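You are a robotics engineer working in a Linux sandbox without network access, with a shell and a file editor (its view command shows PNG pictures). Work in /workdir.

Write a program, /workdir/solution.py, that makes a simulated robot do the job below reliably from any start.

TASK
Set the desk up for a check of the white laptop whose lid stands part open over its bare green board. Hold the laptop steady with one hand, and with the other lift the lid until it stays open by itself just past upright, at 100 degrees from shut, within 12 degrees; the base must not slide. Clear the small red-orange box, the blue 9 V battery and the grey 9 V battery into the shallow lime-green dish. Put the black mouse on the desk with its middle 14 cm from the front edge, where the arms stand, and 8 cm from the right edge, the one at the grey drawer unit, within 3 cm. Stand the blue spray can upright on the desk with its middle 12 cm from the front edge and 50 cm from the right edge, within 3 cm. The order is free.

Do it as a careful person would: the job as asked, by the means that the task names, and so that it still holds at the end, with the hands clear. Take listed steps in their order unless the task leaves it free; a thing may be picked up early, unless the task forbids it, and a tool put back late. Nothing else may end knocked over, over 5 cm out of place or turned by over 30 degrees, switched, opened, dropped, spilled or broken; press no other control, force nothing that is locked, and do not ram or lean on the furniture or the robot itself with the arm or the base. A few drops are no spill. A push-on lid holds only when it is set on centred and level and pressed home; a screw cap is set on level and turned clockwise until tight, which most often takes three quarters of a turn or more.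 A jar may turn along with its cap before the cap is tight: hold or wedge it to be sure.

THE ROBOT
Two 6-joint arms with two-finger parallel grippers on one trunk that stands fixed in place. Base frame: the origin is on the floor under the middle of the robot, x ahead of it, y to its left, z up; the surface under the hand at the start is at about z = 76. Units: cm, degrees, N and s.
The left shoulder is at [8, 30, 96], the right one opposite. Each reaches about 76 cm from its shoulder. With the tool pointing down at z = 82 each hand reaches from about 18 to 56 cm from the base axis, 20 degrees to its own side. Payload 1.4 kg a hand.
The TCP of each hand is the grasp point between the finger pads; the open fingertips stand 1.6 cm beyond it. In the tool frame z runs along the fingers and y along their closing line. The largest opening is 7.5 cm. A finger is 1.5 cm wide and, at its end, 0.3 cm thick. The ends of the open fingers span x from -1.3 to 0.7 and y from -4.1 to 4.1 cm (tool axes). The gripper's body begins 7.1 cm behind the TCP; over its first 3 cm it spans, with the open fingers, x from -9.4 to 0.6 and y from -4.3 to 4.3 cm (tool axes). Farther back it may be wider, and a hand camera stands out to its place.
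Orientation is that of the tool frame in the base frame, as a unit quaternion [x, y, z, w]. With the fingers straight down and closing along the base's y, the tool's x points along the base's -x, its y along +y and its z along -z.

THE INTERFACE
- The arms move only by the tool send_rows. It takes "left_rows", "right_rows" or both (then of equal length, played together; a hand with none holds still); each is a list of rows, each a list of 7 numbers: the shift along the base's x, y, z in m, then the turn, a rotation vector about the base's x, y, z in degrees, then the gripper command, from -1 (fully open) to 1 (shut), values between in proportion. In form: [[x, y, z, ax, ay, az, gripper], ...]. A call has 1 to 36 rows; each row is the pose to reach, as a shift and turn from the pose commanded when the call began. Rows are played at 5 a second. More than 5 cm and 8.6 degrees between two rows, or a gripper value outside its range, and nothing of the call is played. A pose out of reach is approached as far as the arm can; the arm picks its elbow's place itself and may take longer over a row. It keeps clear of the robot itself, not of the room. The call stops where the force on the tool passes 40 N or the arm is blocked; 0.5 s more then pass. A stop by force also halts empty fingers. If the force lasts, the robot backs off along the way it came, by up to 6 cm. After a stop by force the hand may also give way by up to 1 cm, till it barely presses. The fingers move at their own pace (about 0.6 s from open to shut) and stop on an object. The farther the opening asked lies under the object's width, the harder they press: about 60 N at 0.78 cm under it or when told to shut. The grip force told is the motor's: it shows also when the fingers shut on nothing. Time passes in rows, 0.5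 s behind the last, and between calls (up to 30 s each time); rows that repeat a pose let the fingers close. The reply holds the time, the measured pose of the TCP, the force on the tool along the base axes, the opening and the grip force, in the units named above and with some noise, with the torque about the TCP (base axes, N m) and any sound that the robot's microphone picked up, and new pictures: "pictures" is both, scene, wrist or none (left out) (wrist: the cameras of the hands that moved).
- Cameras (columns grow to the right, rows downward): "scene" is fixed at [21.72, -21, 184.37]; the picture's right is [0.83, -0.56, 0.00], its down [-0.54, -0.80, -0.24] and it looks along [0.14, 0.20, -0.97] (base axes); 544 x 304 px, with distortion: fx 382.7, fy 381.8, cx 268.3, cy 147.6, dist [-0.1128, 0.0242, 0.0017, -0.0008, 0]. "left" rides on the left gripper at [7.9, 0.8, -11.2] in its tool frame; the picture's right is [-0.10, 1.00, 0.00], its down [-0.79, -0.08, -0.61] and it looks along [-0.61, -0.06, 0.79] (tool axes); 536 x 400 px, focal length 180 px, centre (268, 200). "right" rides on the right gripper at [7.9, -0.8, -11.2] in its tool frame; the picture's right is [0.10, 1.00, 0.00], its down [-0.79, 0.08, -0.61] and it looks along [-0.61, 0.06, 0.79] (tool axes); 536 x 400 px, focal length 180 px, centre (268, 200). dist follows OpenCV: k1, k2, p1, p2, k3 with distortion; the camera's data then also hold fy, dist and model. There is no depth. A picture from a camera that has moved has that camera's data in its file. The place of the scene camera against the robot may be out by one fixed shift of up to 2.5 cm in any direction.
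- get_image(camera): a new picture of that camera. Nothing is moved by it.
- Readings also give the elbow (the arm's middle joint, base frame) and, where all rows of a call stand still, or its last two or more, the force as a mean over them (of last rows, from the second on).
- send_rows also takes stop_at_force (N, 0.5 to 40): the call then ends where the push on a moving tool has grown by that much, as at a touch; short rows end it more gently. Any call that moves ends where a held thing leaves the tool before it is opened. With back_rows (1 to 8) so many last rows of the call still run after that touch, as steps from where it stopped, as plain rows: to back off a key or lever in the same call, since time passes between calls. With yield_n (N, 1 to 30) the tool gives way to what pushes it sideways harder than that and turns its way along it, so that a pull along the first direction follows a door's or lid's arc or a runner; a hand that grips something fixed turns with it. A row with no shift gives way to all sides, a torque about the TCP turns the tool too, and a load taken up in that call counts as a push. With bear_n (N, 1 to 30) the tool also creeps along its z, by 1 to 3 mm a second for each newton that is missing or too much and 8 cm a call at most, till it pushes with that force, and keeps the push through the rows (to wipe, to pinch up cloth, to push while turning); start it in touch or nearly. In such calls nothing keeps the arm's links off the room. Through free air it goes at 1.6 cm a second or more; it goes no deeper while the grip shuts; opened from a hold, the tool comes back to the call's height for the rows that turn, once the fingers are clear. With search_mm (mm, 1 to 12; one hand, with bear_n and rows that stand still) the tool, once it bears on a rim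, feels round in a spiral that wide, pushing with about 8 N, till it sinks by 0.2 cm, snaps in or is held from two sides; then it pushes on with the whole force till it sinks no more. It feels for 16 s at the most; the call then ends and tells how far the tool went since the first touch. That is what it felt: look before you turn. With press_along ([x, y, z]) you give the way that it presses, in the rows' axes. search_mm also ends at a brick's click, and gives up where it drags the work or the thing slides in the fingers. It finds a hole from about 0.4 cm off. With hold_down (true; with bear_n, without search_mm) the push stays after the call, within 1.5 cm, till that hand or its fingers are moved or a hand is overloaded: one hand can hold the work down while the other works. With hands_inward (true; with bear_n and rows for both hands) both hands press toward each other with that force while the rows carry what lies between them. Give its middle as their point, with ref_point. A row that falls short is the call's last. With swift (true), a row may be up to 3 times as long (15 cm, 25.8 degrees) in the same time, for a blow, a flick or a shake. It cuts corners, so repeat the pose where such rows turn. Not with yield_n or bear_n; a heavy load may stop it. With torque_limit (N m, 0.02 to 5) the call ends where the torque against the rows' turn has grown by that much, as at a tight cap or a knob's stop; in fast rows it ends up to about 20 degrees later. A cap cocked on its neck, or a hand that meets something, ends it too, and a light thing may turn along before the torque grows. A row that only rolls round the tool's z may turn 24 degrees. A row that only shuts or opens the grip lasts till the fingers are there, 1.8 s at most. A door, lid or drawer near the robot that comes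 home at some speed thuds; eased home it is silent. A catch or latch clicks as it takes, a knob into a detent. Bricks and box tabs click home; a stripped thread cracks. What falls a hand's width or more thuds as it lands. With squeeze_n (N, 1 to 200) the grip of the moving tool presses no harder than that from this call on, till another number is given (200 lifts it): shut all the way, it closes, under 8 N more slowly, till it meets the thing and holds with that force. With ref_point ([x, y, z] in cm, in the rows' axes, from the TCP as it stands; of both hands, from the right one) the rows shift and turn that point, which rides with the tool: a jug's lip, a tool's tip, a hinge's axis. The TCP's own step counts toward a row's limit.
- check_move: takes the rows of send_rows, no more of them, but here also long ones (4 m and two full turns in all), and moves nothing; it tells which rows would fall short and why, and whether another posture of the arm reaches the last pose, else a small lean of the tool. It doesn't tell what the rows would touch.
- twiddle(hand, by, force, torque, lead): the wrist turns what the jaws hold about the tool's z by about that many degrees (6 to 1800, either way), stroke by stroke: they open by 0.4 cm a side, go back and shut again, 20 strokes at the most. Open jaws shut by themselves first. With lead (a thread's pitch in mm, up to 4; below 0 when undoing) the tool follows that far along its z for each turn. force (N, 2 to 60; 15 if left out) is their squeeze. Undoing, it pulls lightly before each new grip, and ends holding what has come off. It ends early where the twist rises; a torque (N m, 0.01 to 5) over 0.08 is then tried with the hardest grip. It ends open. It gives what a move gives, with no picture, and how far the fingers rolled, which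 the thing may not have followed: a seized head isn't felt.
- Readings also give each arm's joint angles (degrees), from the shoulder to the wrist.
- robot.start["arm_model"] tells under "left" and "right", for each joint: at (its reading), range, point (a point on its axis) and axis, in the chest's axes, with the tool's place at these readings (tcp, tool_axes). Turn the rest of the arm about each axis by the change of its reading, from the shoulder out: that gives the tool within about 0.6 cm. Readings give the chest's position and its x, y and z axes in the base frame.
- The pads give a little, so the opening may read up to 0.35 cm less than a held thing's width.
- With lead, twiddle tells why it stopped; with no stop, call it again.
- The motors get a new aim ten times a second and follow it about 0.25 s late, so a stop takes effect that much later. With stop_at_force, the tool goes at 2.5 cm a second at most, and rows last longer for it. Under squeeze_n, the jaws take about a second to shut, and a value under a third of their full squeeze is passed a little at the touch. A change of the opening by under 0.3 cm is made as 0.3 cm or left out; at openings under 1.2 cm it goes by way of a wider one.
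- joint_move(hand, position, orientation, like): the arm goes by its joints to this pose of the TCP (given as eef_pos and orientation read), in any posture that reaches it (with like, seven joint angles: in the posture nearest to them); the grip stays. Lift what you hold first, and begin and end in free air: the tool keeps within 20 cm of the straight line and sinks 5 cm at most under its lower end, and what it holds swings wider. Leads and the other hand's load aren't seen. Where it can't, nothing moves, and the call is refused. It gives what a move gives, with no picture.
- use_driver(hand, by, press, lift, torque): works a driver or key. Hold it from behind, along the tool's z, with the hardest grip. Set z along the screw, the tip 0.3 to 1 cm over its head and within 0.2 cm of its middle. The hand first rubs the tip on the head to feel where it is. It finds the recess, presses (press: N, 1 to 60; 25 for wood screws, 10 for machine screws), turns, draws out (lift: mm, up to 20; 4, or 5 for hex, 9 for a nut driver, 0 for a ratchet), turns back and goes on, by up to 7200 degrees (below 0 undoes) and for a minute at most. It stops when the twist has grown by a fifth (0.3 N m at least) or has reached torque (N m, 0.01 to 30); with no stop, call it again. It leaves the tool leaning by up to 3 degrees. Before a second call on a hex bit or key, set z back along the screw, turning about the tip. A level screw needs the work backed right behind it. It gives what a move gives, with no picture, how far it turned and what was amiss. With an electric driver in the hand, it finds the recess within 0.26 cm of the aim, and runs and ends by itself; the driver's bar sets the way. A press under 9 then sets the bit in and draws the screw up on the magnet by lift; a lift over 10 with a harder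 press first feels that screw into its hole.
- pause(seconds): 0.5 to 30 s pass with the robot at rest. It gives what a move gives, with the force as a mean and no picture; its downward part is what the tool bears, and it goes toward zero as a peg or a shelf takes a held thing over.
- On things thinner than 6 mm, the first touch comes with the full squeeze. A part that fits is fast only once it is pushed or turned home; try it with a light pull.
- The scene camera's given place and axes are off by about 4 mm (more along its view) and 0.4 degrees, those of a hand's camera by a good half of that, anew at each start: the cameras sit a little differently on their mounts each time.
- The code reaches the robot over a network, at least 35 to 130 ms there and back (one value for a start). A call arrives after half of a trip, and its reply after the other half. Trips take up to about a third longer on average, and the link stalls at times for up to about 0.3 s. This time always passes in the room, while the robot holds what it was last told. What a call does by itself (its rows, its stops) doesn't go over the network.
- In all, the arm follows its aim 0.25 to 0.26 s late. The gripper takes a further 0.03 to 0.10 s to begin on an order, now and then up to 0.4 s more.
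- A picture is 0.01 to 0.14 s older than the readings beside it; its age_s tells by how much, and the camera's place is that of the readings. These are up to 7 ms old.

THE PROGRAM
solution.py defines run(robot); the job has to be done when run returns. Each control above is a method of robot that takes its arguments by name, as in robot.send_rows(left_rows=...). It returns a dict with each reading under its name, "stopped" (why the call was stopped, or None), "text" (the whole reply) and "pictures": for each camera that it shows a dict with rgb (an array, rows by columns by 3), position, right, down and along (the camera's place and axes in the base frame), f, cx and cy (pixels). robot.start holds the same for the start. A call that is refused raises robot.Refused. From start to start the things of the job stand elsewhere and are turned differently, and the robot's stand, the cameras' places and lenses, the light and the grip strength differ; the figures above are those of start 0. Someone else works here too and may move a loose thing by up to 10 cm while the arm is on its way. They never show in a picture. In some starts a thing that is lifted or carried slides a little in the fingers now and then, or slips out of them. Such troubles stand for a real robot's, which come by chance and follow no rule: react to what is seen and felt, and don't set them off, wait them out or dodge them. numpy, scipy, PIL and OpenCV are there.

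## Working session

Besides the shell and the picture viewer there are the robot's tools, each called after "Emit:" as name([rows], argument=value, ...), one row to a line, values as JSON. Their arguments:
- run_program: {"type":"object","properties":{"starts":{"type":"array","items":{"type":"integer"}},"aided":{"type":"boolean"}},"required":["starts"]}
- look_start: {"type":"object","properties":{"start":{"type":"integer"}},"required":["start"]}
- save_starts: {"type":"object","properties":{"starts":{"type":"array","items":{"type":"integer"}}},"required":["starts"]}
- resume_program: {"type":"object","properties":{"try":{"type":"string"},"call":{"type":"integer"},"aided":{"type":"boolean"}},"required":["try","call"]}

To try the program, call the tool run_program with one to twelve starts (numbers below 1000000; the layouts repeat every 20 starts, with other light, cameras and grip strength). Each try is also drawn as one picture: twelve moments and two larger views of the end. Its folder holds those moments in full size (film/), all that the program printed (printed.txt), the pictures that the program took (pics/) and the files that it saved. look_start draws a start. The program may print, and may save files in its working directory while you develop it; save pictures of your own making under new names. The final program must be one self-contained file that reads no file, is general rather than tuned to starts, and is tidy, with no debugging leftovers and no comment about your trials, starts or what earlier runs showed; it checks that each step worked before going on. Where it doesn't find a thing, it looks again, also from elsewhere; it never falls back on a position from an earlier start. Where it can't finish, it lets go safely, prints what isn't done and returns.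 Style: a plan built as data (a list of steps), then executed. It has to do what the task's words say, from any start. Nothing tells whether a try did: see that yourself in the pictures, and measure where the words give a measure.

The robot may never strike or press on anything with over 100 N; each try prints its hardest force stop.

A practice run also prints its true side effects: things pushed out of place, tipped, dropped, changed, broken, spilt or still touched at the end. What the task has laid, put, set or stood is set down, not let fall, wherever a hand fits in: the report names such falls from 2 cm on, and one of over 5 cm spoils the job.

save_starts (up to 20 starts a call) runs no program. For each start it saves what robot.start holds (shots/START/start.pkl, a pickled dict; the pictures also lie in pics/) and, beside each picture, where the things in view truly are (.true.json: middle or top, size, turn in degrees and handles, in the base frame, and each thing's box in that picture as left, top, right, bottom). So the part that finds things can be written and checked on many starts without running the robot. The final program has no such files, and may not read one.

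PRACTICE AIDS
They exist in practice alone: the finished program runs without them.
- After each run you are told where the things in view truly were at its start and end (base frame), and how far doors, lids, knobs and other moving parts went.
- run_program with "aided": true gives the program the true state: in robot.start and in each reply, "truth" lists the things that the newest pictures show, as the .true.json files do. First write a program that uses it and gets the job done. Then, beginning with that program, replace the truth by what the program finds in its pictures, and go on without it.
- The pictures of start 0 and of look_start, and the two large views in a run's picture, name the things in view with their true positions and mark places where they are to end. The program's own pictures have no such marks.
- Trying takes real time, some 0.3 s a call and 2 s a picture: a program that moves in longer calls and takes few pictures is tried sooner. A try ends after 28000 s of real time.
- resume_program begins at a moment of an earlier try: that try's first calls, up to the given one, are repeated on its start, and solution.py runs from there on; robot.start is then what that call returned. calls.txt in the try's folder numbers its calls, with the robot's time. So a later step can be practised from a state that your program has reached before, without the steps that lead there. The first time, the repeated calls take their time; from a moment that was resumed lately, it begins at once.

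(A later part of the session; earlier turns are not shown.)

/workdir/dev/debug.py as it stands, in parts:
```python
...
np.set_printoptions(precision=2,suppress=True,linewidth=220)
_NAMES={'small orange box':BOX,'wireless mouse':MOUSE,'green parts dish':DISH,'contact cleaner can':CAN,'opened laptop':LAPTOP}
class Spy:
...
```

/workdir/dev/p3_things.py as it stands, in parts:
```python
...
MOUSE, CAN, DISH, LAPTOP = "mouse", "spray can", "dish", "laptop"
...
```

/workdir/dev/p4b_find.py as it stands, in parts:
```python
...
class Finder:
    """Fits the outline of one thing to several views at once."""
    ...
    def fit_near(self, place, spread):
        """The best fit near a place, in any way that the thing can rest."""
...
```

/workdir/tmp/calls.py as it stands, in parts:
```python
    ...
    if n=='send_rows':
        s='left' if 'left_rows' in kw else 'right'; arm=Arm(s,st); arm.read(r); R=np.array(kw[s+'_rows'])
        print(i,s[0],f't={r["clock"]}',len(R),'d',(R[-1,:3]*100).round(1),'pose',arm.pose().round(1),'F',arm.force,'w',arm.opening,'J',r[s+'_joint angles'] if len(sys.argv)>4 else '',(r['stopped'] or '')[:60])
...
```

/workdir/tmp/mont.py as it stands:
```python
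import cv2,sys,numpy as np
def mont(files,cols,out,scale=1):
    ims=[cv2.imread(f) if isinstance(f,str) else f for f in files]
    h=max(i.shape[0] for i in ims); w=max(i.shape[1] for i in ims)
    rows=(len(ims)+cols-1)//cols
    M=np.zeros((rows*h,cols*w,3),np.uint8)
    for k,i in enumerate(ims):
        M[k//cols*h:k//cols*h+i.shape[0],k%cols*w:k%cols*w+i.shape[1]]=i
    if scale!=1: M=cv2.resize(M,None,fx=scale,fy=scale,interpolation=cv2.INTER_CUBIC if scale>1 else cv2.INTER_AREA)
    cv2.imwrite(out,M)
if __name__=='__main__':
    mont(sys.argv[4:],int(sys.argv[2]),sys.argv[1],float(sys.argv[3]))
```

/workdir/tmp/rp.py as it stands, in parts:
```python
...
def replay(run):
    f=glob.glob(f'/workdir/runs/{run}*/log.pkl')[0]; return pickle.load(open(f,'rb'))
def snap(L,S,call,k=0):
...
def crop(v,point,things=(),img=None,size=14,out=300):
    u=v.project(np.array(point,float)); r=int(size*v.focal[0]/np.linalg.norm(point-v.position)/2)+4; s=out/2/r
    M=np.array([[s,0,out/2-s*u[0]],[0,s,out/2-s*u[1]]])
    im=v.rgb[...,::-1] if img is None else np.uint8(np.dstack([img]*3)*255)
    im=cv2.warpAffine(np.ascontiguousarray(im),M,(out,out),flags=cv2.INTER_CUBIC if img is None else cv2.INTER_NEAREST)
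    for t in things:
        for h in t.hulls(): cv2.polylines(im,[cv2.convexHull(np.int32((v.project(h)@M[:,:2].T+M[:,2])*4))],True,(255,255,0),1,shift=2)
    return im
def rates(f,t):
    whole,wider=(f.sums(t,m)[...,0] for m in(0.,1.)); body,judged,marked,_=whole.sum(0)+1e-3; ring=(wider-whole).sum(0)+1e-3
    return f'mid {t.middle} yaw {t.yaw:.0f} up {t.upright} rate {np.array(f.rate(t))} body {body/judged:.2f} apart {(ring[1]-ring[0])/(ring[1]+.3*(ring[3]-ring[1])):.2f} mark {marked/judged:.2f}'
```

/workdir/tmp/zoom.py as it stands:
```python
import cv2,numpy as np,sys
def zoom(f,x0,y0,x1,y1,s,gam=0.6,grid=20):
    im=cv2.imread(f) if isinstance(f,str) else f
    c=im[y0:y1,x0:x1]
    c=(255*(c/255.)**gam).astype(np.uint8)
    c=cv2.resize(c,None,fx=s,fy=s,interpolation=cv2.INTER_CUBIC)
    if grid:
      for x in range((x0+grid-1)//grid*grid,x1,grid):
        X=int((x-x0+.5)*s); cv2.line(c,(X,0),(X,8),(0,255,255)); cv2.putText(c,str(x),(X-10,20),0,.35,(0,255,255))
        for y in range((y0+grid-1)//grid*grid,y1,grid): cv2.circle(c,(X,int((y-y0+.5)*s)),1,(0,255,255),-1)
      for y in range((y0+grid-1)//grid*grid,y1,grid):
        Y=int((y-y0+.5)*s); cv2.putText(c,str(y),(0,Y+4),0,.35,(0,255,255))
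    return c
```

```bash
cd /workdir/runs; grep -E "load|lower|Step|jaws" 012_start2/debug.txt | cut -c1-150 | head -75 | tr -s ' '
```

```text
Step: put the red-orange box into the dish
[ 13 t= 23.6] lower left [ 40.1 29.7 78. -55. 10. 0. ] from [-0.07 0.08] miss [ 0.06 0.11 -0.09 0.04 0.19 0.23] calls 2 F [ 0.8 -0.2 2
[ 14 t= 26.6] jaws left 0 -> 2.92
[ 15 t= 26.6] load red- shift [ 0. -0. 0.] model-true [ 0.5 0.3 -0. ] bottom -0.0 w 2.92
[ 17 t= 28.4] load red- shift [0. 0. 0.1] model-true [0.5 0.3 0. ] bottom 3.6 w 2.92
[ 19 t= 30.5] load red- shift [0. 0. 0.] model-true [0.4 0.4 0. ] bottom 3.5 w 2.92
[ 21 t= 32.4] load red- shift [0. 0. 0.2] model-true [0.3 0.4 0. ] bottom 3.7 w 2.92
[ 23 t= 34.5] load red- shift [0. 0. 0.] model-true [0.3 0.3 0. ] bottom 4.0 w 2.92
[ 25 t= 36.7] load red- shift [-0. -0. -0.1] model-true [ 0.4 0.2 -0. ] bottom 3.9 w 2.92
[ 27 t= 38.6] load red- shift [0. 0. 0.2] model-true [ 0.4 0.2 -0.1] bottom 3.6 w 2.92
[ 29 t= 40.5] load red- shift [0. 0. 0.2] model-true [ 0.4 0.3 -0.1] bottom 3.5 w 2.92
[ 31 t= 42.2] load red- shift [0. 0. 0.2] model-true [ 0.4 0.3 -0. ] bottom 3.8 w 2.92
[ 33 t= 43.9] load red- shift [0. 0. 0.2] model-true [ 0.4 0.2 -0.1] bottom 3.7 w 2.92
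[ 35 t= 45.7] load red- shift [0. 0. 0.2] model-true [ 0.3 0.2 -0.1] bottom 3.1 w 2.92
[ 38 t= 50.2] lower left [ 35.8 2.2 78. -70. 10.1 0.1] from [ 0.05 -0. ] miss [-0.03 -0.1 0.08 -0.18 0.28 0.2 ] calls 2 F [-1.3 1.2 1
[ 39 t= 52.0] jaws left 5.1 -> 5.15
Step: put the blue battery into the dish
[ 54 t= 76.9] lower left [ 44.1 23.7 78.7 -78.8 10. 0. ] from [-0.02 0.14] miss [-0.07 0.07 -0.03 -0.12 -0.18 0.1 ] calls 2 F [-0.1 -0.5 1
[ 55 t= 80.1] jaws left 0 -> 2.57
[ 56 t= 80.1] load blue shift [ 0.07 -0.34 0. ] model-true [ 0.3 0.8 -0. ] bottom -0.0 w 2.57
[ 58 t= 82.0] load blue shift [-0. -0. -1.4] model-true [0.4 0.4 1.4] bottom 3.2 w 2.57
[ 60 t= 83.4] load blue shift [0. 0. 0.] model-true [ 0.4 0.3 -0.1] bottom 3.6 w 2.57
[ 62 t= 85.6] load blue shift [-0. -0. -0.5] model-true [0.4 0.3 0.2] bottom 3.7 w 2.57
[ 64 t= 87.5] load blue shift [-0. -0. -0.4] model-true [0.4 0.3 0.2] bottom 3.7 w 2.57
[ 66 t= 89.3] load blue shift [-0. -0. -0.5] model-true [0.4 0.3 0.2] bottom 3.9 w 2.57
[ 68 t= 91.0] load blue shift [-0. -0. -0.3] model-true [0.4 0.3 0.2] bottom 3.5 w 2.57
[ 70 t= 92.8] load blue shift [-0. -0. -0.3] model-true [0.4 0.3 0.3] bottom 3.8 w 2.57
[ 73 t= 97.5] lower left [ 34.5 9.6 79.7 -78.7 9.7 -0.1] from [ 0.04 -0.13] miss [ 0.03 -0.16 0.72 0.02 0.21 0.11] calls 2 F [-3.1 2.7 10
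[ 74 t= 99.3] jaws left 6.0 -> 5.97
Step: put the grey battery into the dish
[ 87 t=120.9] lower right [ 37.3 -14.2 78.7 -6.2 10. 0. ] from [0.01 0.05] miss [0.04 0.14 0.18 0.01 0.37 0.46] calls 1 F [ 1.2 -0.1 1.4]
[ 88 t=124.1] jaws right 0 -> 2.61
[ 89 t=124.1] load grey shift [ 0.2 -0.02 0. ] model-true [0. 0.4 0. ] bottom 0.0 w 2.61
[ 91 t=125.9] load grey shift [0. 0. 0.] model-true [ 0.2 0.3 -0.1] bottom 3.3 w 2.61
[ 93 t=129.3] load grey shift [-0. -0. -0.1] model-true [ 0.2 0.4 -0.1] bottom 3.7 w 2.57
[ 95 t=131.3] load grey shift [-0. -0. -0.3] model-true [0.1 0.4 0.1] bottom 3.5 w 2.57
[ 97 t=133.3] load grey shift [-0. -0. -0.3] model-true [0. 0.5 0.2] bottom 3.5 w 2.57
[ 99 t=135.3] load grey shift [-0. -0. -0.7] model-true [0.1 0.4 0.2] bottom 3.6 w 2.57
[101 t=136.8] load grey shift [0. 0. 0.] model-true [ 0.1 0.3 -0.6] bottom 3.4 w 2.57
[103 t=139.1] load grey shift [0. 0. 0.1] model-true [ 0. 0.4 -0.6] bottom 4.0 w 2.57
[105 t=140.9] load grey shift [0. 0. 0.] model-true [ 0.1 0.4 -0.5] bottom 3.5 w 2.57
[107 t=142.6] load grey shift [0. 0. 0.] model-true [ 0.2 0.4 -0.5] bottom 3.1 w 2.57
[109 t=144.3] load grey shift [0. 0. 0.3] model-true [ 0.2 0.4 -0.6] bottom 3.3 w 2.57
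[112 t=148.7] lower right [35.3 5.5 79.5 98.4 10.5 0.7] from [0.01 0.05] miss [-0.03 -0.07 0.13 -0.09 0.24 -0.29] calls 1 F [-0.1 -0.2 0.7]
[113 t=150.5] jaws right 6.0 -> 5.97
Step: stand the mouse 14 cm from the front and 8 cm from the right
[126 t=171.1] lower right [ 30.4 -15.7 78. 42.5 10. 0. ] from [-0.01 0.14] miss [ 0.06 -0.05 -0.16 -0.27 -0.07 0.04] calls 1 F [1.3 1.2 1.1
[127 t=174.1] jaws right 0 -> 4.45
[128 t=174.1] load mous shift [ 0. 0. -0.] model-true [-0. 0.3 -0. ] bottom -0.0 w 4.45
[130 t=175.6] load mous shift [-0. -0. -0.2] model-true [0.1 0.3 0. ] bottom 1.4 w 4.45
[132 t=177.7] load mous shift [-0. -0. -0.2] model-true [-0. 0.3 -0. ] bottom 1.5 w 4.45
[134 t=179.4] load mous shift [0. 0. 0.] model-true [0.1 0.4 0. ] bottom 1.7 w 4.45
[136 t=181.0] load mous shift [0. 0. 0.] model-true [ 0. 0.3 -0. ] bottom 1.7 w 4.45
[139 t=183.2] load mous shift [-0. -0. -0.1] model-true [ 0. 0.4 -0.1] bottom 1.6 w 4.45
[142 t=186.8] lower right [ 38.8 -21.1 77.6 42.5 9.8 -0.1] from [0.23 0.08] miss [ 0.05 -0.1 0.12 0.21 -0.01 -0.04] calls 1 F [ 0. -0.1 2.
[143 t=188.6] jaws right 7.5 -> 7.49
Step: stand the spray can 12 cm from the front and 50 cm from the right
[160 t=217.3] lower left [ 53.1 23.7 83.7 300. 20. 0. ] from [0.04 0.14] miss [ 0.06 -0.14 0.1 -0.05 0.21 0.04] calls 1 F [-1.7 -0.2 1.4
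[161 t=220.3] jaws left 0 -> 4.52
[162 t=220.3] load spra shift [ 0.1 -0.17 0. ] model-true [ 0.3 0.4 -0.1] bottom -0.1 w 4.52
[165 t=222.8] load spra shift [0. 0. 0.] model-true [ 0.4 0.2 -0.1] bottom 1.7 w 4.52
[167 t=225.0] load spra shift [0. 0. 0.] model-true [ 0.5 0.3 -0.1] bottom 1.9 w 4.52
[169 t=226.9] load spra shift [-0. -0. -0.4] model-true [ 0.4 0.3 -0.2] bottom 1.8 w 4.52
[171 t=228.7] load spra shift [0. 0. 0.] model-true [ 0.4 0.2 -0.1] bottom 1.9 w 4.52
[173 t=230.3] load spra shift [-0. -0. -0.5] model-true [ 0.5 0.3 -0.1] bottom 2.0 w 4.52
[175 t=232.0] load spra shift [0. 0. 0.] model-true [ 0.3 0.3 -0.2] bottom 1.8 w 4.52
[177 t=235.0] lower left [ 37.2 21.6 83.2 -63. 20. 0.1] from [-0.2 0.01] miss [ 0.03 0.02 0.25 -0.07 0.3 0.28] calls 1 F [ 0.4 -0.2 0
[178 t=236.8] jaws left 6.7 -> 6.71
Step: hold the laptop and lift its lid to 100 degrees
[191 t=259.9] jaws left 0 -> 0.0
[192 t=265.5] jaws right 0 -> 0.0
[198 t=277.8] lower left [ 53.9 -4.5 78.5 56.8 0. -28. ] from [0.05 0.08] miss [ 0.08 -0.18 -0.06 -0.2 -0.18 -0.23] calls 1 F [-1.9 0.9 2.3
Step: hold the laptop and lift its lid to 100 degrees
[205 t=293.0] jaws left 0 -> 0.0
[206 t=294.0] jaws right 0 -> 0.0
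```

```bash
cd /workdir/tmp; python3 - <<'E'
from rp import *
for run,c in (('012_start1',260),('012_start3',149),('012_start14',199),('009_start1',115),('009_start3',119)):
    L,S=replay(run); R=np.array(L[c][1]['left_rows']); print(run,(R[-1,:3]*100).round(1),R[-1,3:6].round(1),L[c][2]['clock']-L[c-1][2]['clock'])
for run in ('012_start1','012_start3'):
    L,S=replay(run); last=None
    for i,(n,kw,r) in enumerate(L):
        d=[x['centre'] for x in r.get('truth',[]) if x['name']=='green parts dish']
        if d and d[0]!=last: print(run,i,n,list(kw)[0],d[0]); last=d[0]
L,S=replay('012_start3'); ims=[]
for c in (135,140):
    V,desk,T,w=snap(L,S,c)
    for v in V:
        f=Finder(MOUSE,V,desk,[t for t in T.values() if t.name!=MOUSE]); t=f.fit_near(T[MOUSE].middle,1.2)
        ims.append(crop(v,T[MOUSE].middle,[T[MOUSE],t],size=30,out=360)); ims.append(crop(v,T[MOUSE].middle,[t],img=np.where(v.hidden,.5,np.where(v.plain,v.colours['cool'],.25)),size=30,out=360))
    print(rates(f,T[MOUSE]),'\n',rates(f,t))
mont(ims,4,'a.png')
E
```

```text
Traceback (most recent call last):
  File "<stdin>", line 3, in <module>
KeyError: 'left_rows'
```

View /workdir/tmp/a.png

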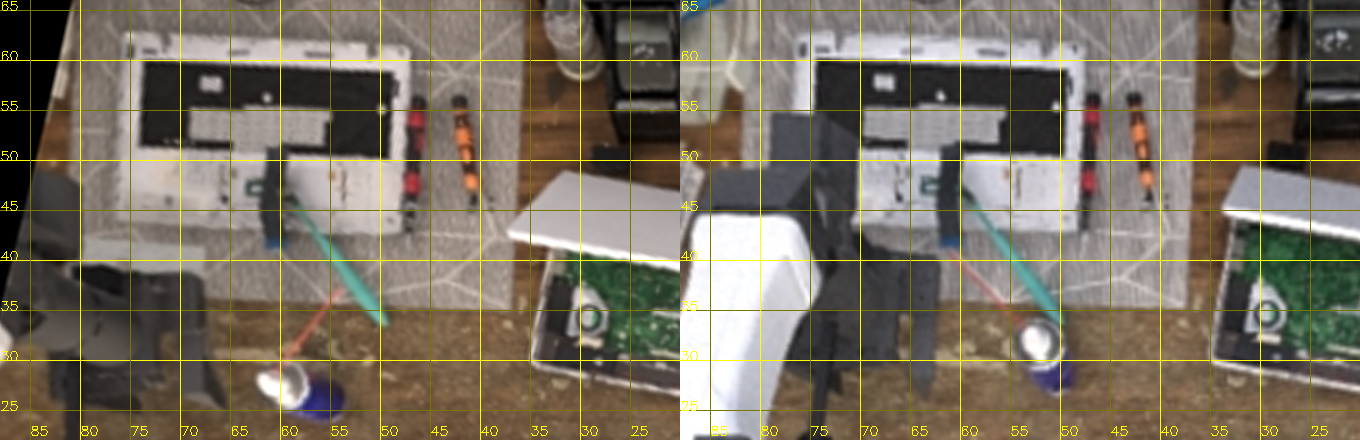

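```bash
cd /workdir; ls; ls dev tmp | head -80; wc -l dev/*.py; cat build.sh
```

```text
__pycache__
build.sh
dev
pics
runs
shots
solution.py
start0
tmp
dev:
base0.py
debug.py
p1_geometry.py
p2_robot.py
p3_things.py
p4a_view.py
p4b_find.py
p4c_eyes.py
p5_motion.py
p6_grips.py
p7_job.py
spy.py
x_data.py
x_lid.py
x_lid2.py
x_probe.py

tmp:
P0.pkl
a.png
all.pkl
b.png
calls.py
dev_v009
ds.py
e20.py
e21.py
ed.py
flt.py
fric.py
fric2.py
held.py
m3.py
meas.py
meas2.py
mont.py
o1.py
o1.txt
o11_0.txt
o11_1.txt
o11_10.txt
o11_11.txt
o11_12.txt
o11_13.txt
o11_14.txt
o11_15.txt
o11_16.txt
o11_17.txt
o11_18.txt
o11_19.txt
o11_2.txt
o11_3.txt
o11_4.txt
o11_5.txt
o11_6.txt
o11_7.txt
o11_8.txt
o11_9.txt
o2.txt
reg.py
rp.py
s.txt
stiff.py
surv.py
t1.py
t10.py
t11.py
t12.py
t13.py
t2.py
t3.py
t4.py
t5.py
t6.py
t7.py
t8.py
t9.py
tab.py
tab2.py
   27 dev/base0.py
  103 dev/debug.py
  140 dev/p1_geometry.py
  184 dev/p2_robot.py
  131 dev/p3_things.py
  166 dev/p4a_view.py
  201 dev/p4b_find.py
  126 dev/p4c_eyes.py
  199 dev/p5_motion.py
  195 dev/p6_grips.py
  331 dev/p7_job.py
   11 dev/spy.py
   10 dev/x_data.py
   38 dev/x_lid.py
   14 dev/x_lid2.py
   19 dev/x_probe.py
 1895 total
#!/bin/bash
# build.sh [debug] : assembles solution.py
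cd /workdir
cat dev/p[1-7]*.py > solution.py
if [ "$1" = debug ]; then cat dev/debug.py >> solution.py; [ -n "$2" ] && echo "$2" >> solution.py; fi
python3 -m py_compile solution.py && wc -l solution.py
```

```bash
cd /workdir; cat dev/p1*.py dev/p2*.py
```

```text
"""Sets the desk up for a check of the laptop: clears three small things into the dish,
places the mouse and the spray can, and lifts the lid while the other hand holds the base.

Units are cm, degrees and N in the robot's base frame. A tool pose is
[x, y, z, yaw, pitch, roll]; with all angles zero the fingers point straight down.
"""
from collections import Counter
from contextlib import contextmanager
from copy import copy
from dataclasses import dataclass, replace
from itertools import product

import cv2
import numpy as np
from scipy.ndimage import map_coordinates
from scipy.optimize import least_squares
from scipy.sparse.csgraph import dijkstra
from scipy.spatial.transform import Rotation

DESK_Z = 76.0
FULL_OPENING = 7.5
FINGERTIP = 1.6
FAR = 4.0
FINGERS_DOWN = np.diag([-1.0, 1.0, -1.0])


class Trouble(Exception):
    """A step did not go as planned; the desk has to be looked at again."""


def attempt(skill, *arguments):
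    try:
        skill(*arguments)
    except Trouble as trouble:
        print("Trouble:", trouble)


# ---------------------------------------------------------------- geometry

def turn(axes, *angles):
    """Rotation matrices about the moving axes named; the angles may be arrays."""
    result = np.eye(3)
    for axis, angle in zip(axes, angles):
        i, j, k = np.roll([0, 1, 2], -"XYZ".index(axis))
        step = np.zeros((*np.shape(angle), 3, 3))
        step[..., i, i] = 1
        step[..., j, j] = step[..., k, k] = np.cos(np.radians(angle))
        step[..., k, j] = np.sin(np.radians(angle))
        step[..., j, k] = -step[..., k, j]
        result = result @ step
    return result


def wrap(angle, period=360.0):
    return (angle + period / 2) % period - period / 2


def heading(angle):
    return np.array([np.cos(np.radians(angle)), np.sin(np.radians(angle)), 0.0])


def tool_axes(pose):
    pose = np.asarray(pose, float)
    return turn("ZYX", pose[..., 3], -pose[..., 4], pose[..., 5]) @ FINGERS_DOWN


def tool_pose(position, axes):
    m = axes @ FINGERS_DOWN
    angles = np.degrees(np.stack([np.arctan2(m[..., 1, 0], m[..., 0, 0]),
                                  np.arctan2(m[..., 2, 0], np.hypot(m[..., 2, 1], m[..., 2, 2])),
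                                  np.arctan2(m[..., 2, 1], m[..., 2, 2])], -1))
    return np.concatenate([np.broadcast_to(position, angles.shape), angles], -1)


def levelled(axes):
    """The axes tilted so that the most upright of them is exactly so."""
    up = axes[:, np.abs(axes[2]).argmax()]
    tilt = np.cross(up, [0, 0, np.sign(up[2])]) / np.sinc(np.arccos(min(abs(up[2]), 1)) / np.pi)
    return Rotation.from_rotvec(tilt).as_matrix() @ axes


def raised(pose, height):
    return pose + np.multiply.outer(height, [0, 0, 1.0, 0, 0, 0])


@dataclass
class Solid:
    """A rectangle with rounded corners, drawn out along its own z."""
    centre: np.ndarray
    axes: np.ndarray
    size: tuple
    corner: float = 0.0

    def carried(self, position, axes):
        return Solid(position + axes @ self.centre, axes @ self.axes, self.size, self.corner)

    def distance(self, points):
        local = np.abs((points - self.centre) @ self.axes)
        u = local[..., 0] - self.size[0] / 2 + self.corner
        v = local[..., 1] - self.size[1] / 2 + self.corner
        side = np.hypot(np.maximum(u, 0), np.maximum(v, 0)) + np.minimum(np.maximum(u, v), 0)
        side, end = side - self.corner, local[..., 2] - self.size[2] / 2
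        outside = np.hypot(np.maximum(side, 0), np.maximum(end, 0))
        return outside + np.minimum(np.maximum(side, end), 0)

    def vertices(self):
        half = np.array(self.size) / 2 - [self.corner, self.corner, 0]
        angles = np.radians(np.arange(11.25, 360, 22.5) if self.corner else np.arange(45, 360, 90))
        ring = np.c_[np.cos(angles), np.sin(angles)]
        ring = np.sign(ring) * half[:2] + ring * self.corner
        points = np.vstack([np.c_[ring, np.full(len(ring), z)] for z in (-half[2], half[2])])
        return self.centre + points @ self.axes.T

    def balls(self, radius):
        """Rows of (x, y, z, radius) that fill the solid."""
        radius = min(radius, min(self.size) / 2)
        spans = [np.linspace(radius - s / 2, s / 2 - radius, int(np.ceil(s / radius / 1.5 - 0.34)))
                 for s in self.size]
        points = self.centre + np.array(list(product(*spans))) @ self.axes.T
        points = points[self.distance(points) < -0.6 * radius]
        return np.c_[points, np.minimum(radius, -self.distance(points)) + 0.1 * radius]


def block(xs, ys, zs, corner=0.0):
    spans = np.array([xs, ys, zs], float)
    return Solid(spans.mean(1), np.eye(3), tuple(np.ptp(spans, axis=1)), corner)


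def cylinder(radius, zs):
    return block((-radius, radius), (-radius, radius), zs, radius)


def gaps(balls, solids):
    """For each set of balls (n, m, 4), the smallest distance to any of the solids, up to FAR."""
    least, rough = np.full(len(balls), FAR), balls[:, ::9]
    for solid in solids:
        near = (solid.distance(rough[..., :3]) - rough[..., 3]).min(1) < least + 9
        distances = solid.distance(balls[near, :, :3]) - balls[near, :, 3]
        least[near] = np.minimum(least[near], distances.min(1))
    return least


# ---------------------------------------------------------------- the robot's shape and joints

# The trunk's plate that carries the arms, and the mast on it.
TRUNK = [block((-14, 16.2), (-39, 39), (79, 86.3)), block((-14, 0), (-8, 8), (86, 160))]

# N m per radian, from the base to the wrist.
JOINT_STIFFNESS = np.array([80.0, 80.0, 80.0, 10.0, 10.0, 10.0])
# The degrees by which friction keeps each moving joint behind its aim.
JOINT_DRAG = np.array([0.25, 0.5, 0.42, 0.45, 0.42, 0.35])

# Along a finger: tool z, how far it spreads to the tool's -x there, and its thickness.
FINGER_PROFILE = [(1.4, -1.1, 0.4), (0.8, -1.3, 0.5), (0.1, -1.6, 0.65), (-0.7, -2.2, 0.9),
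                  (-1.6, -3.0, 1.2), (-2.6, -4.0, 1.5), (-3.8, -5.6, 1.9), (-5.0, -8.0, 2.2),
                  (-6.1, -9.4, 2.3)]
FINGER = np.array([(x, thick / 2, z, thick / 2) for z, back, thick in FINGER_PROFILE
                   for x in np.linspace(back + thick / 2, 0.7 - thick / 2,
                                        int((0.7 - back) / thick / 0.8) + 1)])
HAND_CAMERA = np.array([7.9, 0, -11.2])
PALM = np.array([(x, y, -7.6, 1.5) for x in np.linspace(-8, -0.8, 5) for y in np.linspace(-3, 3, 5)]
                + [(-4.4, 0, z, 3.6) for z in (-11, -14)] + [(-9, 0, -10.5, 2.2)]
                + [(x, 0, -12, 1.3) for x in (0, 2, 4)] + [(7.9, 0, -11.6, 2.4)])


def hand_balls(opening):
    """The gripper as balls in the tool frame."""
    finger = FINGER + [0, opening / 2, 0, 0]
    return np.vstack([finger, finger * [1, -1, 1, 1], PALM])


def placed_balls(balls, positions, axes):
    centres = positions[:, None] + balls[:, :3] @ axes.transpose(0, 2, 1)
    return np.concatenate([centres, np.broadcast_to(balls[:, 3:], (*centres.shape[:2], 1))], -1)


class Linkage:
    """Closed-form inverse kinematics of one arm, with the lengths of the robot's own model."""

    def __init__(self, model, chest):
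        points = np.array(model["point"]) + chest
        base, shoulder, elbow, wrist = points[[0, 1, 3, 4]]
        axes = np.array(model["tool_axes"]).T
        knuckle = points[6] + axes[:, 2] * ((points[5] - points[6]) @ axes[:, 2])
        self.base = np.r_[base[:2], shoulder[2]]
        self.offset = np.linalg.norm(shoulder - self.base)
        self.upper = np.linalg.norm(elbow - shoulder)
        self.fore = np.linalg.norm(wrist - elbow)
        self.neck = np.linalg.norm(knuckle - wrist)
        self.knuckle = (knuckle - model["tcp"] - chest) @ axes
        bend = np.degrees(np.arccos((elbow - shoulder) @ (wrist - elbow) / self.upper / self.fore))
        self.crank = model["at"][3] - bend
        lean, elbow, tip, _, spin = (model["range"][i] for i in (1, 3, 4, 5, 6))
        self.limits = np.array([(-100, 100), lean, (self.crank + 15, elbow[1]), tip, (-70, 70), spin])

    def azimuth(self, positions, axes):
        reach = positions + axes @ self.knuckle - self.base
        return np.degrees(np.arctan2(reach[..., 1], reach[..., 0]))

    @staticmethod
    def wrist_angles(azimuth, axes):
        m = turn("Z", -azimuth) @ axes @ FINGERS_DOWN
        return np.degrees(np.stack([np.arctan2(m[..., 0, 2], m[..., 2, 2]),
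                                    np.arctan2(-m[..., 1, 2], np.hypot(m[..., 1, 0], m[..., 1, 1])),
                                    np.arctan2(m[..., 1, 0], m[..., 1, 1])], -1))

    def joints(self, positions, axes):
        """Azimuth, lean of the upper arm, bend of the elbow, and the three wrist angles."""
        azimuth = self.azimuth(positions, axes)
        tip, swing, spin = self.wrist_angles(azimuth, axes).T
        knuckle = ((positions + axes @ self.knuckle - self.base)[:, None] @ turn("Z", azimuth))[:, 0]
        ahead = knuckle[:, 0] + self.neck * np.sin(np.radians(tip)) - self.offset
        above = knuckle[:, 2] + self.neck * np.cos(np.radians(tip))
        cosine = (ahead**2 + above**2 - self.upper**2 - self.fore**2) / (2 * self.upper * self.fore)
        bend = np.arccos(np.clip(cosine, -1, 1))
        lean = np.degrees(np.arctan2(ahead, above) - np.arctan2(
            self.fore * np.sin(bend), self.upper + self.fore * np.cos(bend)))
        elbow = np.degrees(bend) + self.crank
        return np.c_[azimuth, lean, elbow, 180 + tip - lean - elbow, swing, spin]

    def slack(self, joints):
        """The degrees left to the nearest joint limit or singular posture."""
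        return np.minimum(joints - self.limits[:, 0], self.limits[:, 1] - joints).min(1)

    def skeleton(self, joints):
        """Shoulder, elbow, wrist and knuckle."""
        plane = turn("Z", joints[:, 0])
        leans = np.cumsum(joints[:, 1:4], 1) - [0, self.crank, 0]
        points = [self.base + self.offset * plane[:, :, 0]]
        for length, lean in zip((self.upper, self.fore, self.neck), leans.T):
            points.append(points[-1] + length * (plane @ turn("Y", lean))[:, :, 2])
        return points

    def tool(self, joints):
        axes = turn("ZYXZ", joints[:, 0], joints[:, 1:4].sum(1) - 180, *joints[:, 4:].T) @ FINGERS_DOWN
        return self.skeleton(joints)[3] - axes @ self.knuckle, axes

    def balls(self, joints):
        shoulder, elbow, wrist, knuckle = self.skeleton(joints)
        centres = [a + (b - a) * t for a, b in ((shoulder, elbow), (elbow, wrist))
                   for t in (0.2, 0.4, 0.6, 0.8, 1)] + [knuckle]
        return np.concatenate([np.stack(centres, 1), np.full((len(joints), 11, 1), 4.8)], -1)

    def wind_up(self, joints, point, force):
        """How far each joint's aim has to lead it for a point of the tool to push with a force."""
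        positions, axes = self.tool(joints + np.vstack([np.zeros(6), np.degrees(1e-4) * np.eye(6)]))
        points = (positions + axes @ point) / 100
        return np.degrees((points[1:] - points[0]) / 1e-4 @ force / JOINT_STIFFNESS)


class Arm:
    """One arm: what is read of it, how far that is from the truth, and what it holds."""

    def __init__(self, side, reading):
        self.side = side
        self.linkage = Linkage(reading["arm_model"][side], np.array(reading["chest position"]))
        self.shift_error = np.zeros(3)
        self.wrist_error = np.zeros(3)
        self.drag = np.zeros(6)
        self.jaws = FULL_OPENING
        self.held, self.held_width, self.slid = None, 0.0, 0.0
        self.read(reading)

    def read(self, reading):
        self.read_position = np.array(reading[self.side + "_eef_pos"], float)
        self.read_axes = Rotation.from_quat(reading[self.side + "_orientation"]).as_matrix()
        self.opening = reading[self.side + "_grip_width"]
        self.force = np.array(reading[self.side + "_wrist_force"], float)

    def _offset(self, azimuth, positions, axes, sign):
        angles = self.linkage.wrist_angles(azimuth, axes) + sign * self.wrist_error
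        plane = turn("Z", azimuth)
        return (positions + sign * plane @ self.shift_error,
                plane @ turn("YXZ", *angles.T) @ FINGERS_DOWN)

    def frame(self):
        """Where the tool truly is: its position and axes."""
        azimuth = self.linkage.azimuth(self.read_position, self.read_axes)
        return self._offset(azimuth, self.read_position, self.read_axes, 1)

    def joints(self, poses=None):
        """The joints as they stand now, or as they would stand at these poses."""
        if poses is None:
            return self.linkage.joints(self.read_position[None], self.read_axes[None])
        return self.linkage.joints(*self.as_read(poses))

    def pose(self):
        return tool_pose(*self.frame())

    def as_read(self, poses):
        """The readings at which the tool truly stands at these poses."""
        true = read = poses[:, :3], tool_axes(poses)
        for _ in range(2):
            read = self._offset(self.linkage.azimuth(*read), *true, -1)
        return read

    def calibrate(self, position, axes):
        """Learns the readings' error from a measurement of where the tool truly is."""
        azimuth = self.linkage.azimuth(self.read_position, self.read_axes)
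        self.shift_error = turn("Z", -azimuth) @ (position - self.read_position)
        self.wrist_error = wrap(self.linkage.wrist_angles(azimuth, axes)
                                - self.linkage.wrist_angles(azimuth, self.read_axes))

    def take(self, thing, width):
        """Notes that the fingers have shut on the thing, which has drawn it to their middle."""
        held = thing.seen_from(*self.frame())
        self.held = held.carried([0, -held.middle[1], 0], np.eye(3))
        self.held_width, self.slid = min(self.opening, width), 0.0

    def holds(self):
        return self.opening > self.held_width - 0.6

    def shift_load(self, shift):
        self.held = self.held.carried(shift @ self.frame()[1], np.eye(3))
        self.slid -= shift[2]

    def load(self):
        """What the hand holds, placed in the room."""
        return self.held and self.held.carried(*self.frame())

    def balls(self):
        position, axes = self.frame()
        hand = placed_balls(hand_balls(self.opening), position[None], axes[None])[0]
        return np.vstack([hand, self.linkage.balls(self.joints())[0]])
```

```bash
cd /workdir; cat dev/p3*.py dev/p4a*.py
```

```text
# ---------------------------------------------------------------- the things on the desk

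BOX, BLUE_CELL, GREY_CELL = "red-orange box", "blue battery", "grey battery"
MOUSE, CAN, DISH, LAPTOP = "mouse", "spray can", "dish", "laptop"

DISH_SIZE, DISH_WALL, DISH_FLOOR = (15.0, 11.0, 1.8), 0.8, 0.4
BASE_DEPTH, BASE_WIDTH, BASE_HEIGHT = 18.6, 27.9, 1.8
HINGE, LID_LENGTH, LID_THICKNESS = np.array([9.4, 0.0, 2.2]), 18.1, 0.5
STRAW = block((0.7, 10.3), (-0.15, 0.15), (11.85, 12.15))


def dish_parts():
    a, b, height = DISH_SIZE[0] / 2, DISH_SIZE[1] / 2, DISH_SIZE[2]
    return ([block((s * a, s * (a - DISH_WALL)), (-b, b), (0, height)) for s in (-1, 1)]
            + [block((-a, a), (s * b, s * (b - DISH_WALL)), (0, height)) for s in (-1, 1)])


# Each thing stands on the origin of its own frame; the first solid is its body.
SHAPES = {
    BOX: [block((-1.2, 1.2), (-1.5, 1.5), (0, 2.4))],
    BLUE_CELL: [block((-1.3, 1.3), (-0.9, 0.9), (0, 4.8))],
    GREY_CELL: [block((-1.3, 1.3), (-0.9, 0.9), (0, 4.8))],
    MOUSE: [block((-2.3, 2.3), (-3.5, 3.5), (0, 3.0), 2.2)],
    CAN: [cylinder(2.3, (0, 9.0)), cylinder(1.8, (9.0, 10.6)), cylinder(1.0, (10.6, 12.7)), STRAW],
    DISH: dish_parts(),
    LAPTOP: [block((-BASE_DEPTH / 2, BASE_DEPTH / 2), (-BASE_WIDTH / 2, BASE_WIDTH / 2),
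                   (0, BASE_HEIGHT))],
}

# The ways in which a thing can come to rest, the usual one first.
RESTS = {name: [np.eye(3)] for name in SHAPES}
RESTS[BOX] = [np.eye(3), turn("X", 90)]
RESTS[CAN] = [np.eye(3), turn("Y", 90)]
RESTS[BLUE_CELL] = RESTS[GREY_CELL] = [np.eye(3), turn("X", 90), turn("Y", 90)]

# The points whose hull a camera sees of each thing.
HULLS = {name: np.vstack([part.vertices() for part in parts if part is not STRAW])
         for name, parts in SHAPES.items()}
HULLS[MOUSE] = np.array([turn("ZY", around, -up)[:, 0] * [2.15, 3.4, 2.2] + [0, 0, 0.8]
                         for around in range(0, 360, 20) for up in range(-20, 81, 20)])
HULLS[LAPTOP] = np.vstack([block((-9.1, 9.1), (-13.7, 13.7), (0, 1), 1.2).vertices(),
                           block((-9.3, 9.3), (-13.95, 13.95), (1, 1.8), 1.4).vertices()])


def lid_solid(angle):
    """The lid in the laptop's frame, whose x runs from the front to the hinge."""
    lid = block((-LID_LENGTH, 0), (-BASE_WIDTH / 2, BASE_WIDTH / 2), (0, LID_THICKNESS))
    return lid.carried(HINGE, turn("Y", angle))


@dataclass
class Thing:
    name: str
    position: np.ndarray
    axes: np.ndarray
    lid: float = 0.0

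    def at(self, points):
        return self.position + np.asarray(points, float) @ self.axes.T

    def solids(self):
        parts = SHAPES[self.name] + ([lid_solid(self.lid)] if self.name == LAPTOP else [])
        return [part.carried(self.position, self.axes) for part in parts]

    def hulls(self):
        lid = [self.solids()[1].vertices()] if self.name == LAPTOP else []
        return [self.at(HULLS[self.name])] + lid

    def balls(self):
        return np.vstack([solid.balls(0.9) for solid in self.solids()])

    def carried(self, position, axes):
        return replace(self, position=position + axes @ self.position, axes=axes @ self.axes)

    def seen_from(self, position, axes):
        return self.carried(-axes.T @ position, axes.T)

    @property
    def middle(self):
        return self.position if self.name == DISH else self.at(SHAPES[self.name][0].centre)

    @property
    def yaw(self):
        return np.degrees(np.arctan2(self.axes[1, 0], self.axes[0, 0]))

    @property
    def upright(self):
        return self.axes[2, 2] > 0.9

    def heights(self):
        heights = self.solids()[0].vertices()[:, 2]
        return heights.min(), heights.max()


def resting(name, x, y, axes, floor=DESK_Z):
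    """The thing turned as given, with its middle over (x, y) and its body on the floor."""
    thing = Thing(name, np.zeros(3), axes)
    return thing.carried(np.array([x, y, floor]) - [*thing.middle[:2], thing.heights()[0]], np.eye(3))


@dataclass
class Desk:
    """The front right corner of the desk top, and how the desk is turned."""
    corner: np.ndarray
    yaw: float

    def point(self, from_front, from_right):
        return self.corner + turn("Z", self.yaw) @ [from_front, from_right, 0]

    def measure(self, points):
        """How far points lie from the front edge and from the right edge."""
        return ((points - self.corner) @ turn("Z", self.yaw))[..., :2]

    def top(self):
        return block((0.5, 75), (0.5, 140), (0, 0)).carried(self.corner, turn("Z", self.yaw))

    def mat(self):
        return block((35.5, 70), (35, 84), (0, 0.2)).carried(self.corner, turn("Z", self.yaw))

    def furniture(self):
        """What stands round the free front strip of the desk, with room to spare."""
        zones = [block((31, 90), (-60, -0.5), (-40, 19)),    # drawer unit
                 block((42, 90), (-60, -10), (19, 32)),      # bin on it
                 block((40.5, 70), (38, 80), (0, 2.2)),      # parts on the mat
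                 Solid(np.array([40.5, 54.7, 1.1]), turn("Z", 37), (17, 1.8, 2.2)),  # toothbrush
                 block((30, 70), (80, 130), (0, 4)),         # tray of screws
                 block((48, 90), (84, 130), (0, 25)),        # parts cabinet
                 block((54, 90), (5, 40), (0, 12))]          # devices behind the laptop
        return [zone.carried(self.corner, turn("Z", self.yaw)) for zone in zones]


# ---------------------------------------------------------------- pictures

MAP_STEP, PATCH = 0.25, 12
DESK_MAP = np.stack(np.meshgrid(np.arange(10, 72, MAP_STEP), np.arange(-44, 64, MAP_STEP), [DESK_Z],
                                indexing="ij"), -1)[:, :, 0]
BALL = np.array([v for v in product((-1, 0, 1), repeat=3) if any(v)], float)
BALL /= np.linalg.norm(BALL, axis=1, keepdims=True)
COMPASS = np.array([heading(angle)[:2] for angle in range(0, 360, 15)]).T
ROW_PHASES = (np.arange(24) + 0.5) * np.pi / 24
WORK_STRIP = block((18, 55), (-32, 45), (DESK_Z, DESK_Z))


def ramp(values, zero, one):
    return np.clip((values - zero) / (one - zero), 0, 1)


def grown(mask, pixels):
    return cv2.dilate(np.uint8(mask), np.ones((2 * pixels + 1,) * 2)) > 0


class View:
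    """One picture with its camera."""

    def __init__(self, picture):
        self.position = np.array(picture["position"], float)
        axes = np.array([picture[key] for key in ("right", "down", "along")]).T
        self.axes = Rotation.from_matrix(axes).as_matrix()
        self.focal = np.array([picture["f"], picture.get("fy", picture["f"])])
        self.centre = np.array([picture["cx"], picture["cy"]])
        self.distortion = picture.get("dist", np.zeros(5))
        rgb = picture["rgb"].astype(np.float32)
        self.light = np.log(rgb.mean(-1) + 8)
        red, green, blue = np.moveaxis(np.log(cv2.GaussianBlur(rgb, (0, 0), 0.7) + 8), -1, 0)
        self.warmth, self.greenness = red - blue, green - (red + blue) / 2
        self.wood = (self.warmth > 0.22) & (red > green) & (red - green < 0.65)
        self.hidden = np.zeros(self.light.shape, bool)

    def project(self, points):
        local = (points - self.position) @ self.axes
        flat = np.clip(local[..., :2] / np.maximum(local[..., 2:], 0.01), -40, 40)
        k1, k2, p1, p2, k3 = self.distortion
        x, y = np.moveaxis(flat, -1, 0)
        r = np.minimum(x * x + y * y, 2)
        bent = np.stack([2 * p1 * x * y + p2 * (r + 2 * x * x), 2 * p2 * x * y + p1 * (r + 2 * y * y)], -1)
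        return (flat * (1 + r * (k1 + r * (k2 + r * k3)))[..., None] + bent) * self.focal + self.centre

    def sample(self, image, points):
        """The image's values at points in the room; zero outside the picture."""
        pixels = np.moveaxis(self.project(points)[..., ::-1], -1, 0)
        return map_coordinates(image.astype(np.float32), pixels, order=1)

    def outline(self, hulls, grow=0):
        """The pixels that show any of these convex sets of points."""
        mask = np.zeros(self.light.shape, np.uint8)
        for points in hulls:
            depth = (points - self.position) @ self.axes[:, 2] - 0.5
            near, far = depth <= 0, depth > 0
            share = (depth[far, None] / (depth[far, None] - depth[near]))[..., None]
            cuts = points[far, None] + share * (points[near] - points[far, None])
            if far.any():
                pixels = self.project(np.vstack([points[far], cuts.reshape(-1, 3)]))
                cv2.fillConvexPoly(mask, cv2.convexHull(np.int32(pixels * 4)), 1, shift=2)
        return grown(mask, grow)

    def hide(self, balls, solids):
        """Marks what these balls and solids cover as not to be judged."""
        balls = balls[np.linalg.norm(balls[:, :3] - self.position, axis=1) > balls[:, 3] + 2.5]
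        hulls = [ball[:3] + 1.15 * ball[3] * BALL for ball in balls]
        self.hidden |= self.outline(hulls + [solid.vertices() for solid in solids], 3)

    def moved(self, change, pivot):
        """The same picture from a camera that is shifted, and turned about the pivot."""
        view, rotation = copy(self), Rotation.from_rotvec(change[3:], degrees=True).as_matrix()
        view.position = pivot + change[:3] + rotation @ (self.position - pivot)
        view.axes = rotation @ self.axes
        return view

    def grain(self, blur):
        """The wood grain of the desk top as seen from straight above, and where it shows."""
        shown = self.sample(~grown(self.hidden | ~self.wood, 1), DESK_MAP) > 0.5
        weight = np.float32(shown)
        light = self.sample(cv2.GaussianBlur(self.light, (0, 0), blur), DESK_MAP) * weight
        fine, coarse = (cv2.GaussianBlur(light, (0, 0), s) / (cv2.GaussianBlur(weight, (0, 0), s) + 1e-3)
                        for s in (1, 5))
        return (fine - coarse) * weight, shown

    def judge_colours(self):
        """How much each pixel looks like each colour, measured against the wood of the desk."""
        wood = self.wood & ~self.hidden
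        on_strip = wood & self.outline([WORK_STRIP.vertices()])
        wood = next(mask for mask in (on_strip, wood, np.ones_like(wood)) if mask.sum() > 300)
        light, green = (part - np.median(part[wood]) for part in (self.light, self.greenness))
        warm = self.warmth / max(np.median(self.warmth[wood]), 0.3)
        cool, blue = ramp(warm, 0.78, 0.34), ramp(warm, -0.05, -0.6)
        self.colours = {
            "cool": cool, "blue": blue, "grey": cool * (1 - blue),
            "violet": blue * ramp(green, -0.15, -0.3),
            "black": cool * (1 - blue) * ramp(light, -0.15, -0.5),
            "white": cool * ramp(light, -0.3, 0.3),
            "board": cool * ramp(green, 0.05, 0.2),
            "lime": (1 - cool) * ramp(green, 0.15, 0.4),
            "red": ramp(warm, 1.1, 1.7) * ramp(green, -0.08, -0.28),
            "top": (1 - cool) * ramp(light, -0.9, -0.55)}
        # In the dish all is tinged with green, but only the dish itself is bright lime.
        lime = self.colours["lime"] >= 0.9 * self.colours["lime"].max()
        self.colours["not dish"] = 1 - (ramp(green / max(np.median(green[lime]), 0.3), 0.45, 0.8)
                                        * ramp(light - np.median(light[lime]), -0.95, -0.6))

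    def cover(self, row_sums, hulls):
        """Sums of some images over the outline of each convex set of points (n, m, 3)."""
        pixels = self.project(hulls)
        a = np.take_along_axis(pixels, (pixels @ COMPASS).argmax(1)[..., None], 1)
        edges = (np.roll(a, -1, 1) - a)[:, None]
        top, bottom = np.clip([a[..., 1].min(1), a[..., 1].max(1)], 0, len(row_sums) - 1)[..., None]
        rows = top + (bottom - top) * (1 - np.cos(ROW_PHASES)) / 2
        share = (rows[..., None] - a[:, None, :, 1]) / (edges[..., 1] + 1e-9)
        crossed, columns = (share >= 0) & (share <= 1), a[:, None, :, 0] + share * edges[..., 0]
        left, right = (cv2.remap(row_sums, np.float32(np.clip(side + 0.5, 0, row_sums.shape[1] - 1)),
                                 np.float32(rows), cv2.INTER_LINEAR)
                       for side in (np.where(crossed, columns, 1e6).min(-1),
                                    np.where(crossed, columns, -1e6).max(-1)))
        heights = (bottom - top) * np.sin(ROW_PHASES) * ROW_PHASES[0]
        return ((right - left) * heights[..., None]).sum(1).T


def grain_matches(view, reference, reach):
    """Pairs of desk points: where the view places a patch of grain, and where the reference does."""
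    grain, shown = view.grain(0.7)
    wide, pairs = PATCH + reach, []
    for i, j in product(*(range(wide, size - wide, 10) for size in grain.shape)):
        patch = np.s_[i - PATCH:i + PATCH + 1, j - PATCH:j + PATCH + 1]
        if shown[patch].mean() < 0.8 or np.linalg.norm(DESK_MAP[i, j] - view.position) > 55:
            continue
        fit = cv2.matchTemplate(reference[i - wide:i + wide + 1, j - wide:j + wide + 1], grain[patch],
                                cv2.TM_CCOEFF_NORMED)
        a, b = np.unravel_index(fit.argmax(), fit.shape)
        if fit[a, b] > 0.45 and 0 < min(a, b) and max(a, b) < 2 * reach:
            between = [(p - r) / (2 * (p + r - 2 * q) - 1e-9)
                       for p, q, r in (fit[a - 1:a + 2, b], fit[a, b - 1:b + 2])]
            shift = np.r_[a - reach + between[0], b - reach + between[1], 0] * MAP_STEP
            pairs.append((DESK_MAP[i, j], DESK_MAP[i, j] + shift))
    return np.array(pairs).reshape(-1, 2, 3)


def align(view, reference, pivot, doubt):
    """The shift and turn that lay a hand's view on the scene camera's grain; None if unsure."""
    change = np.zeros(6)
    for reach, scales in ((22, (1.0, 0.3)), (7, (0.2,)), (3, (0.15,))):
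        current = view.moved(change, pivot)
        pairs = grain_matches(current, reference, reach)
        if len(pairs) < 8:
            return None
        rays = (pairs[:, 0] - current.position) @ current.axes

        def misses(trial):
            camera = view.moved(trial, pivot)
            ways = rays @ camera.axes.T
            hits = camera.position + ways * (DESK_Z - camera.position[2]) / ways[:, 2:]
            return np.r_[(hits - pairs[:, 1])[:, :2].ravel(), 0.15 * trial / doubt]

        for scale in scales:
            change = least_squares(misses, change, loss="cauchy", f_scale=scale).x
    agree = np.linalg.norm(misses(change)[:-6].reshape(-1, 2), axis=1) < 0.3
    return change if agree.sum() >= 12 and agree.mean() > 0.6 else None
```

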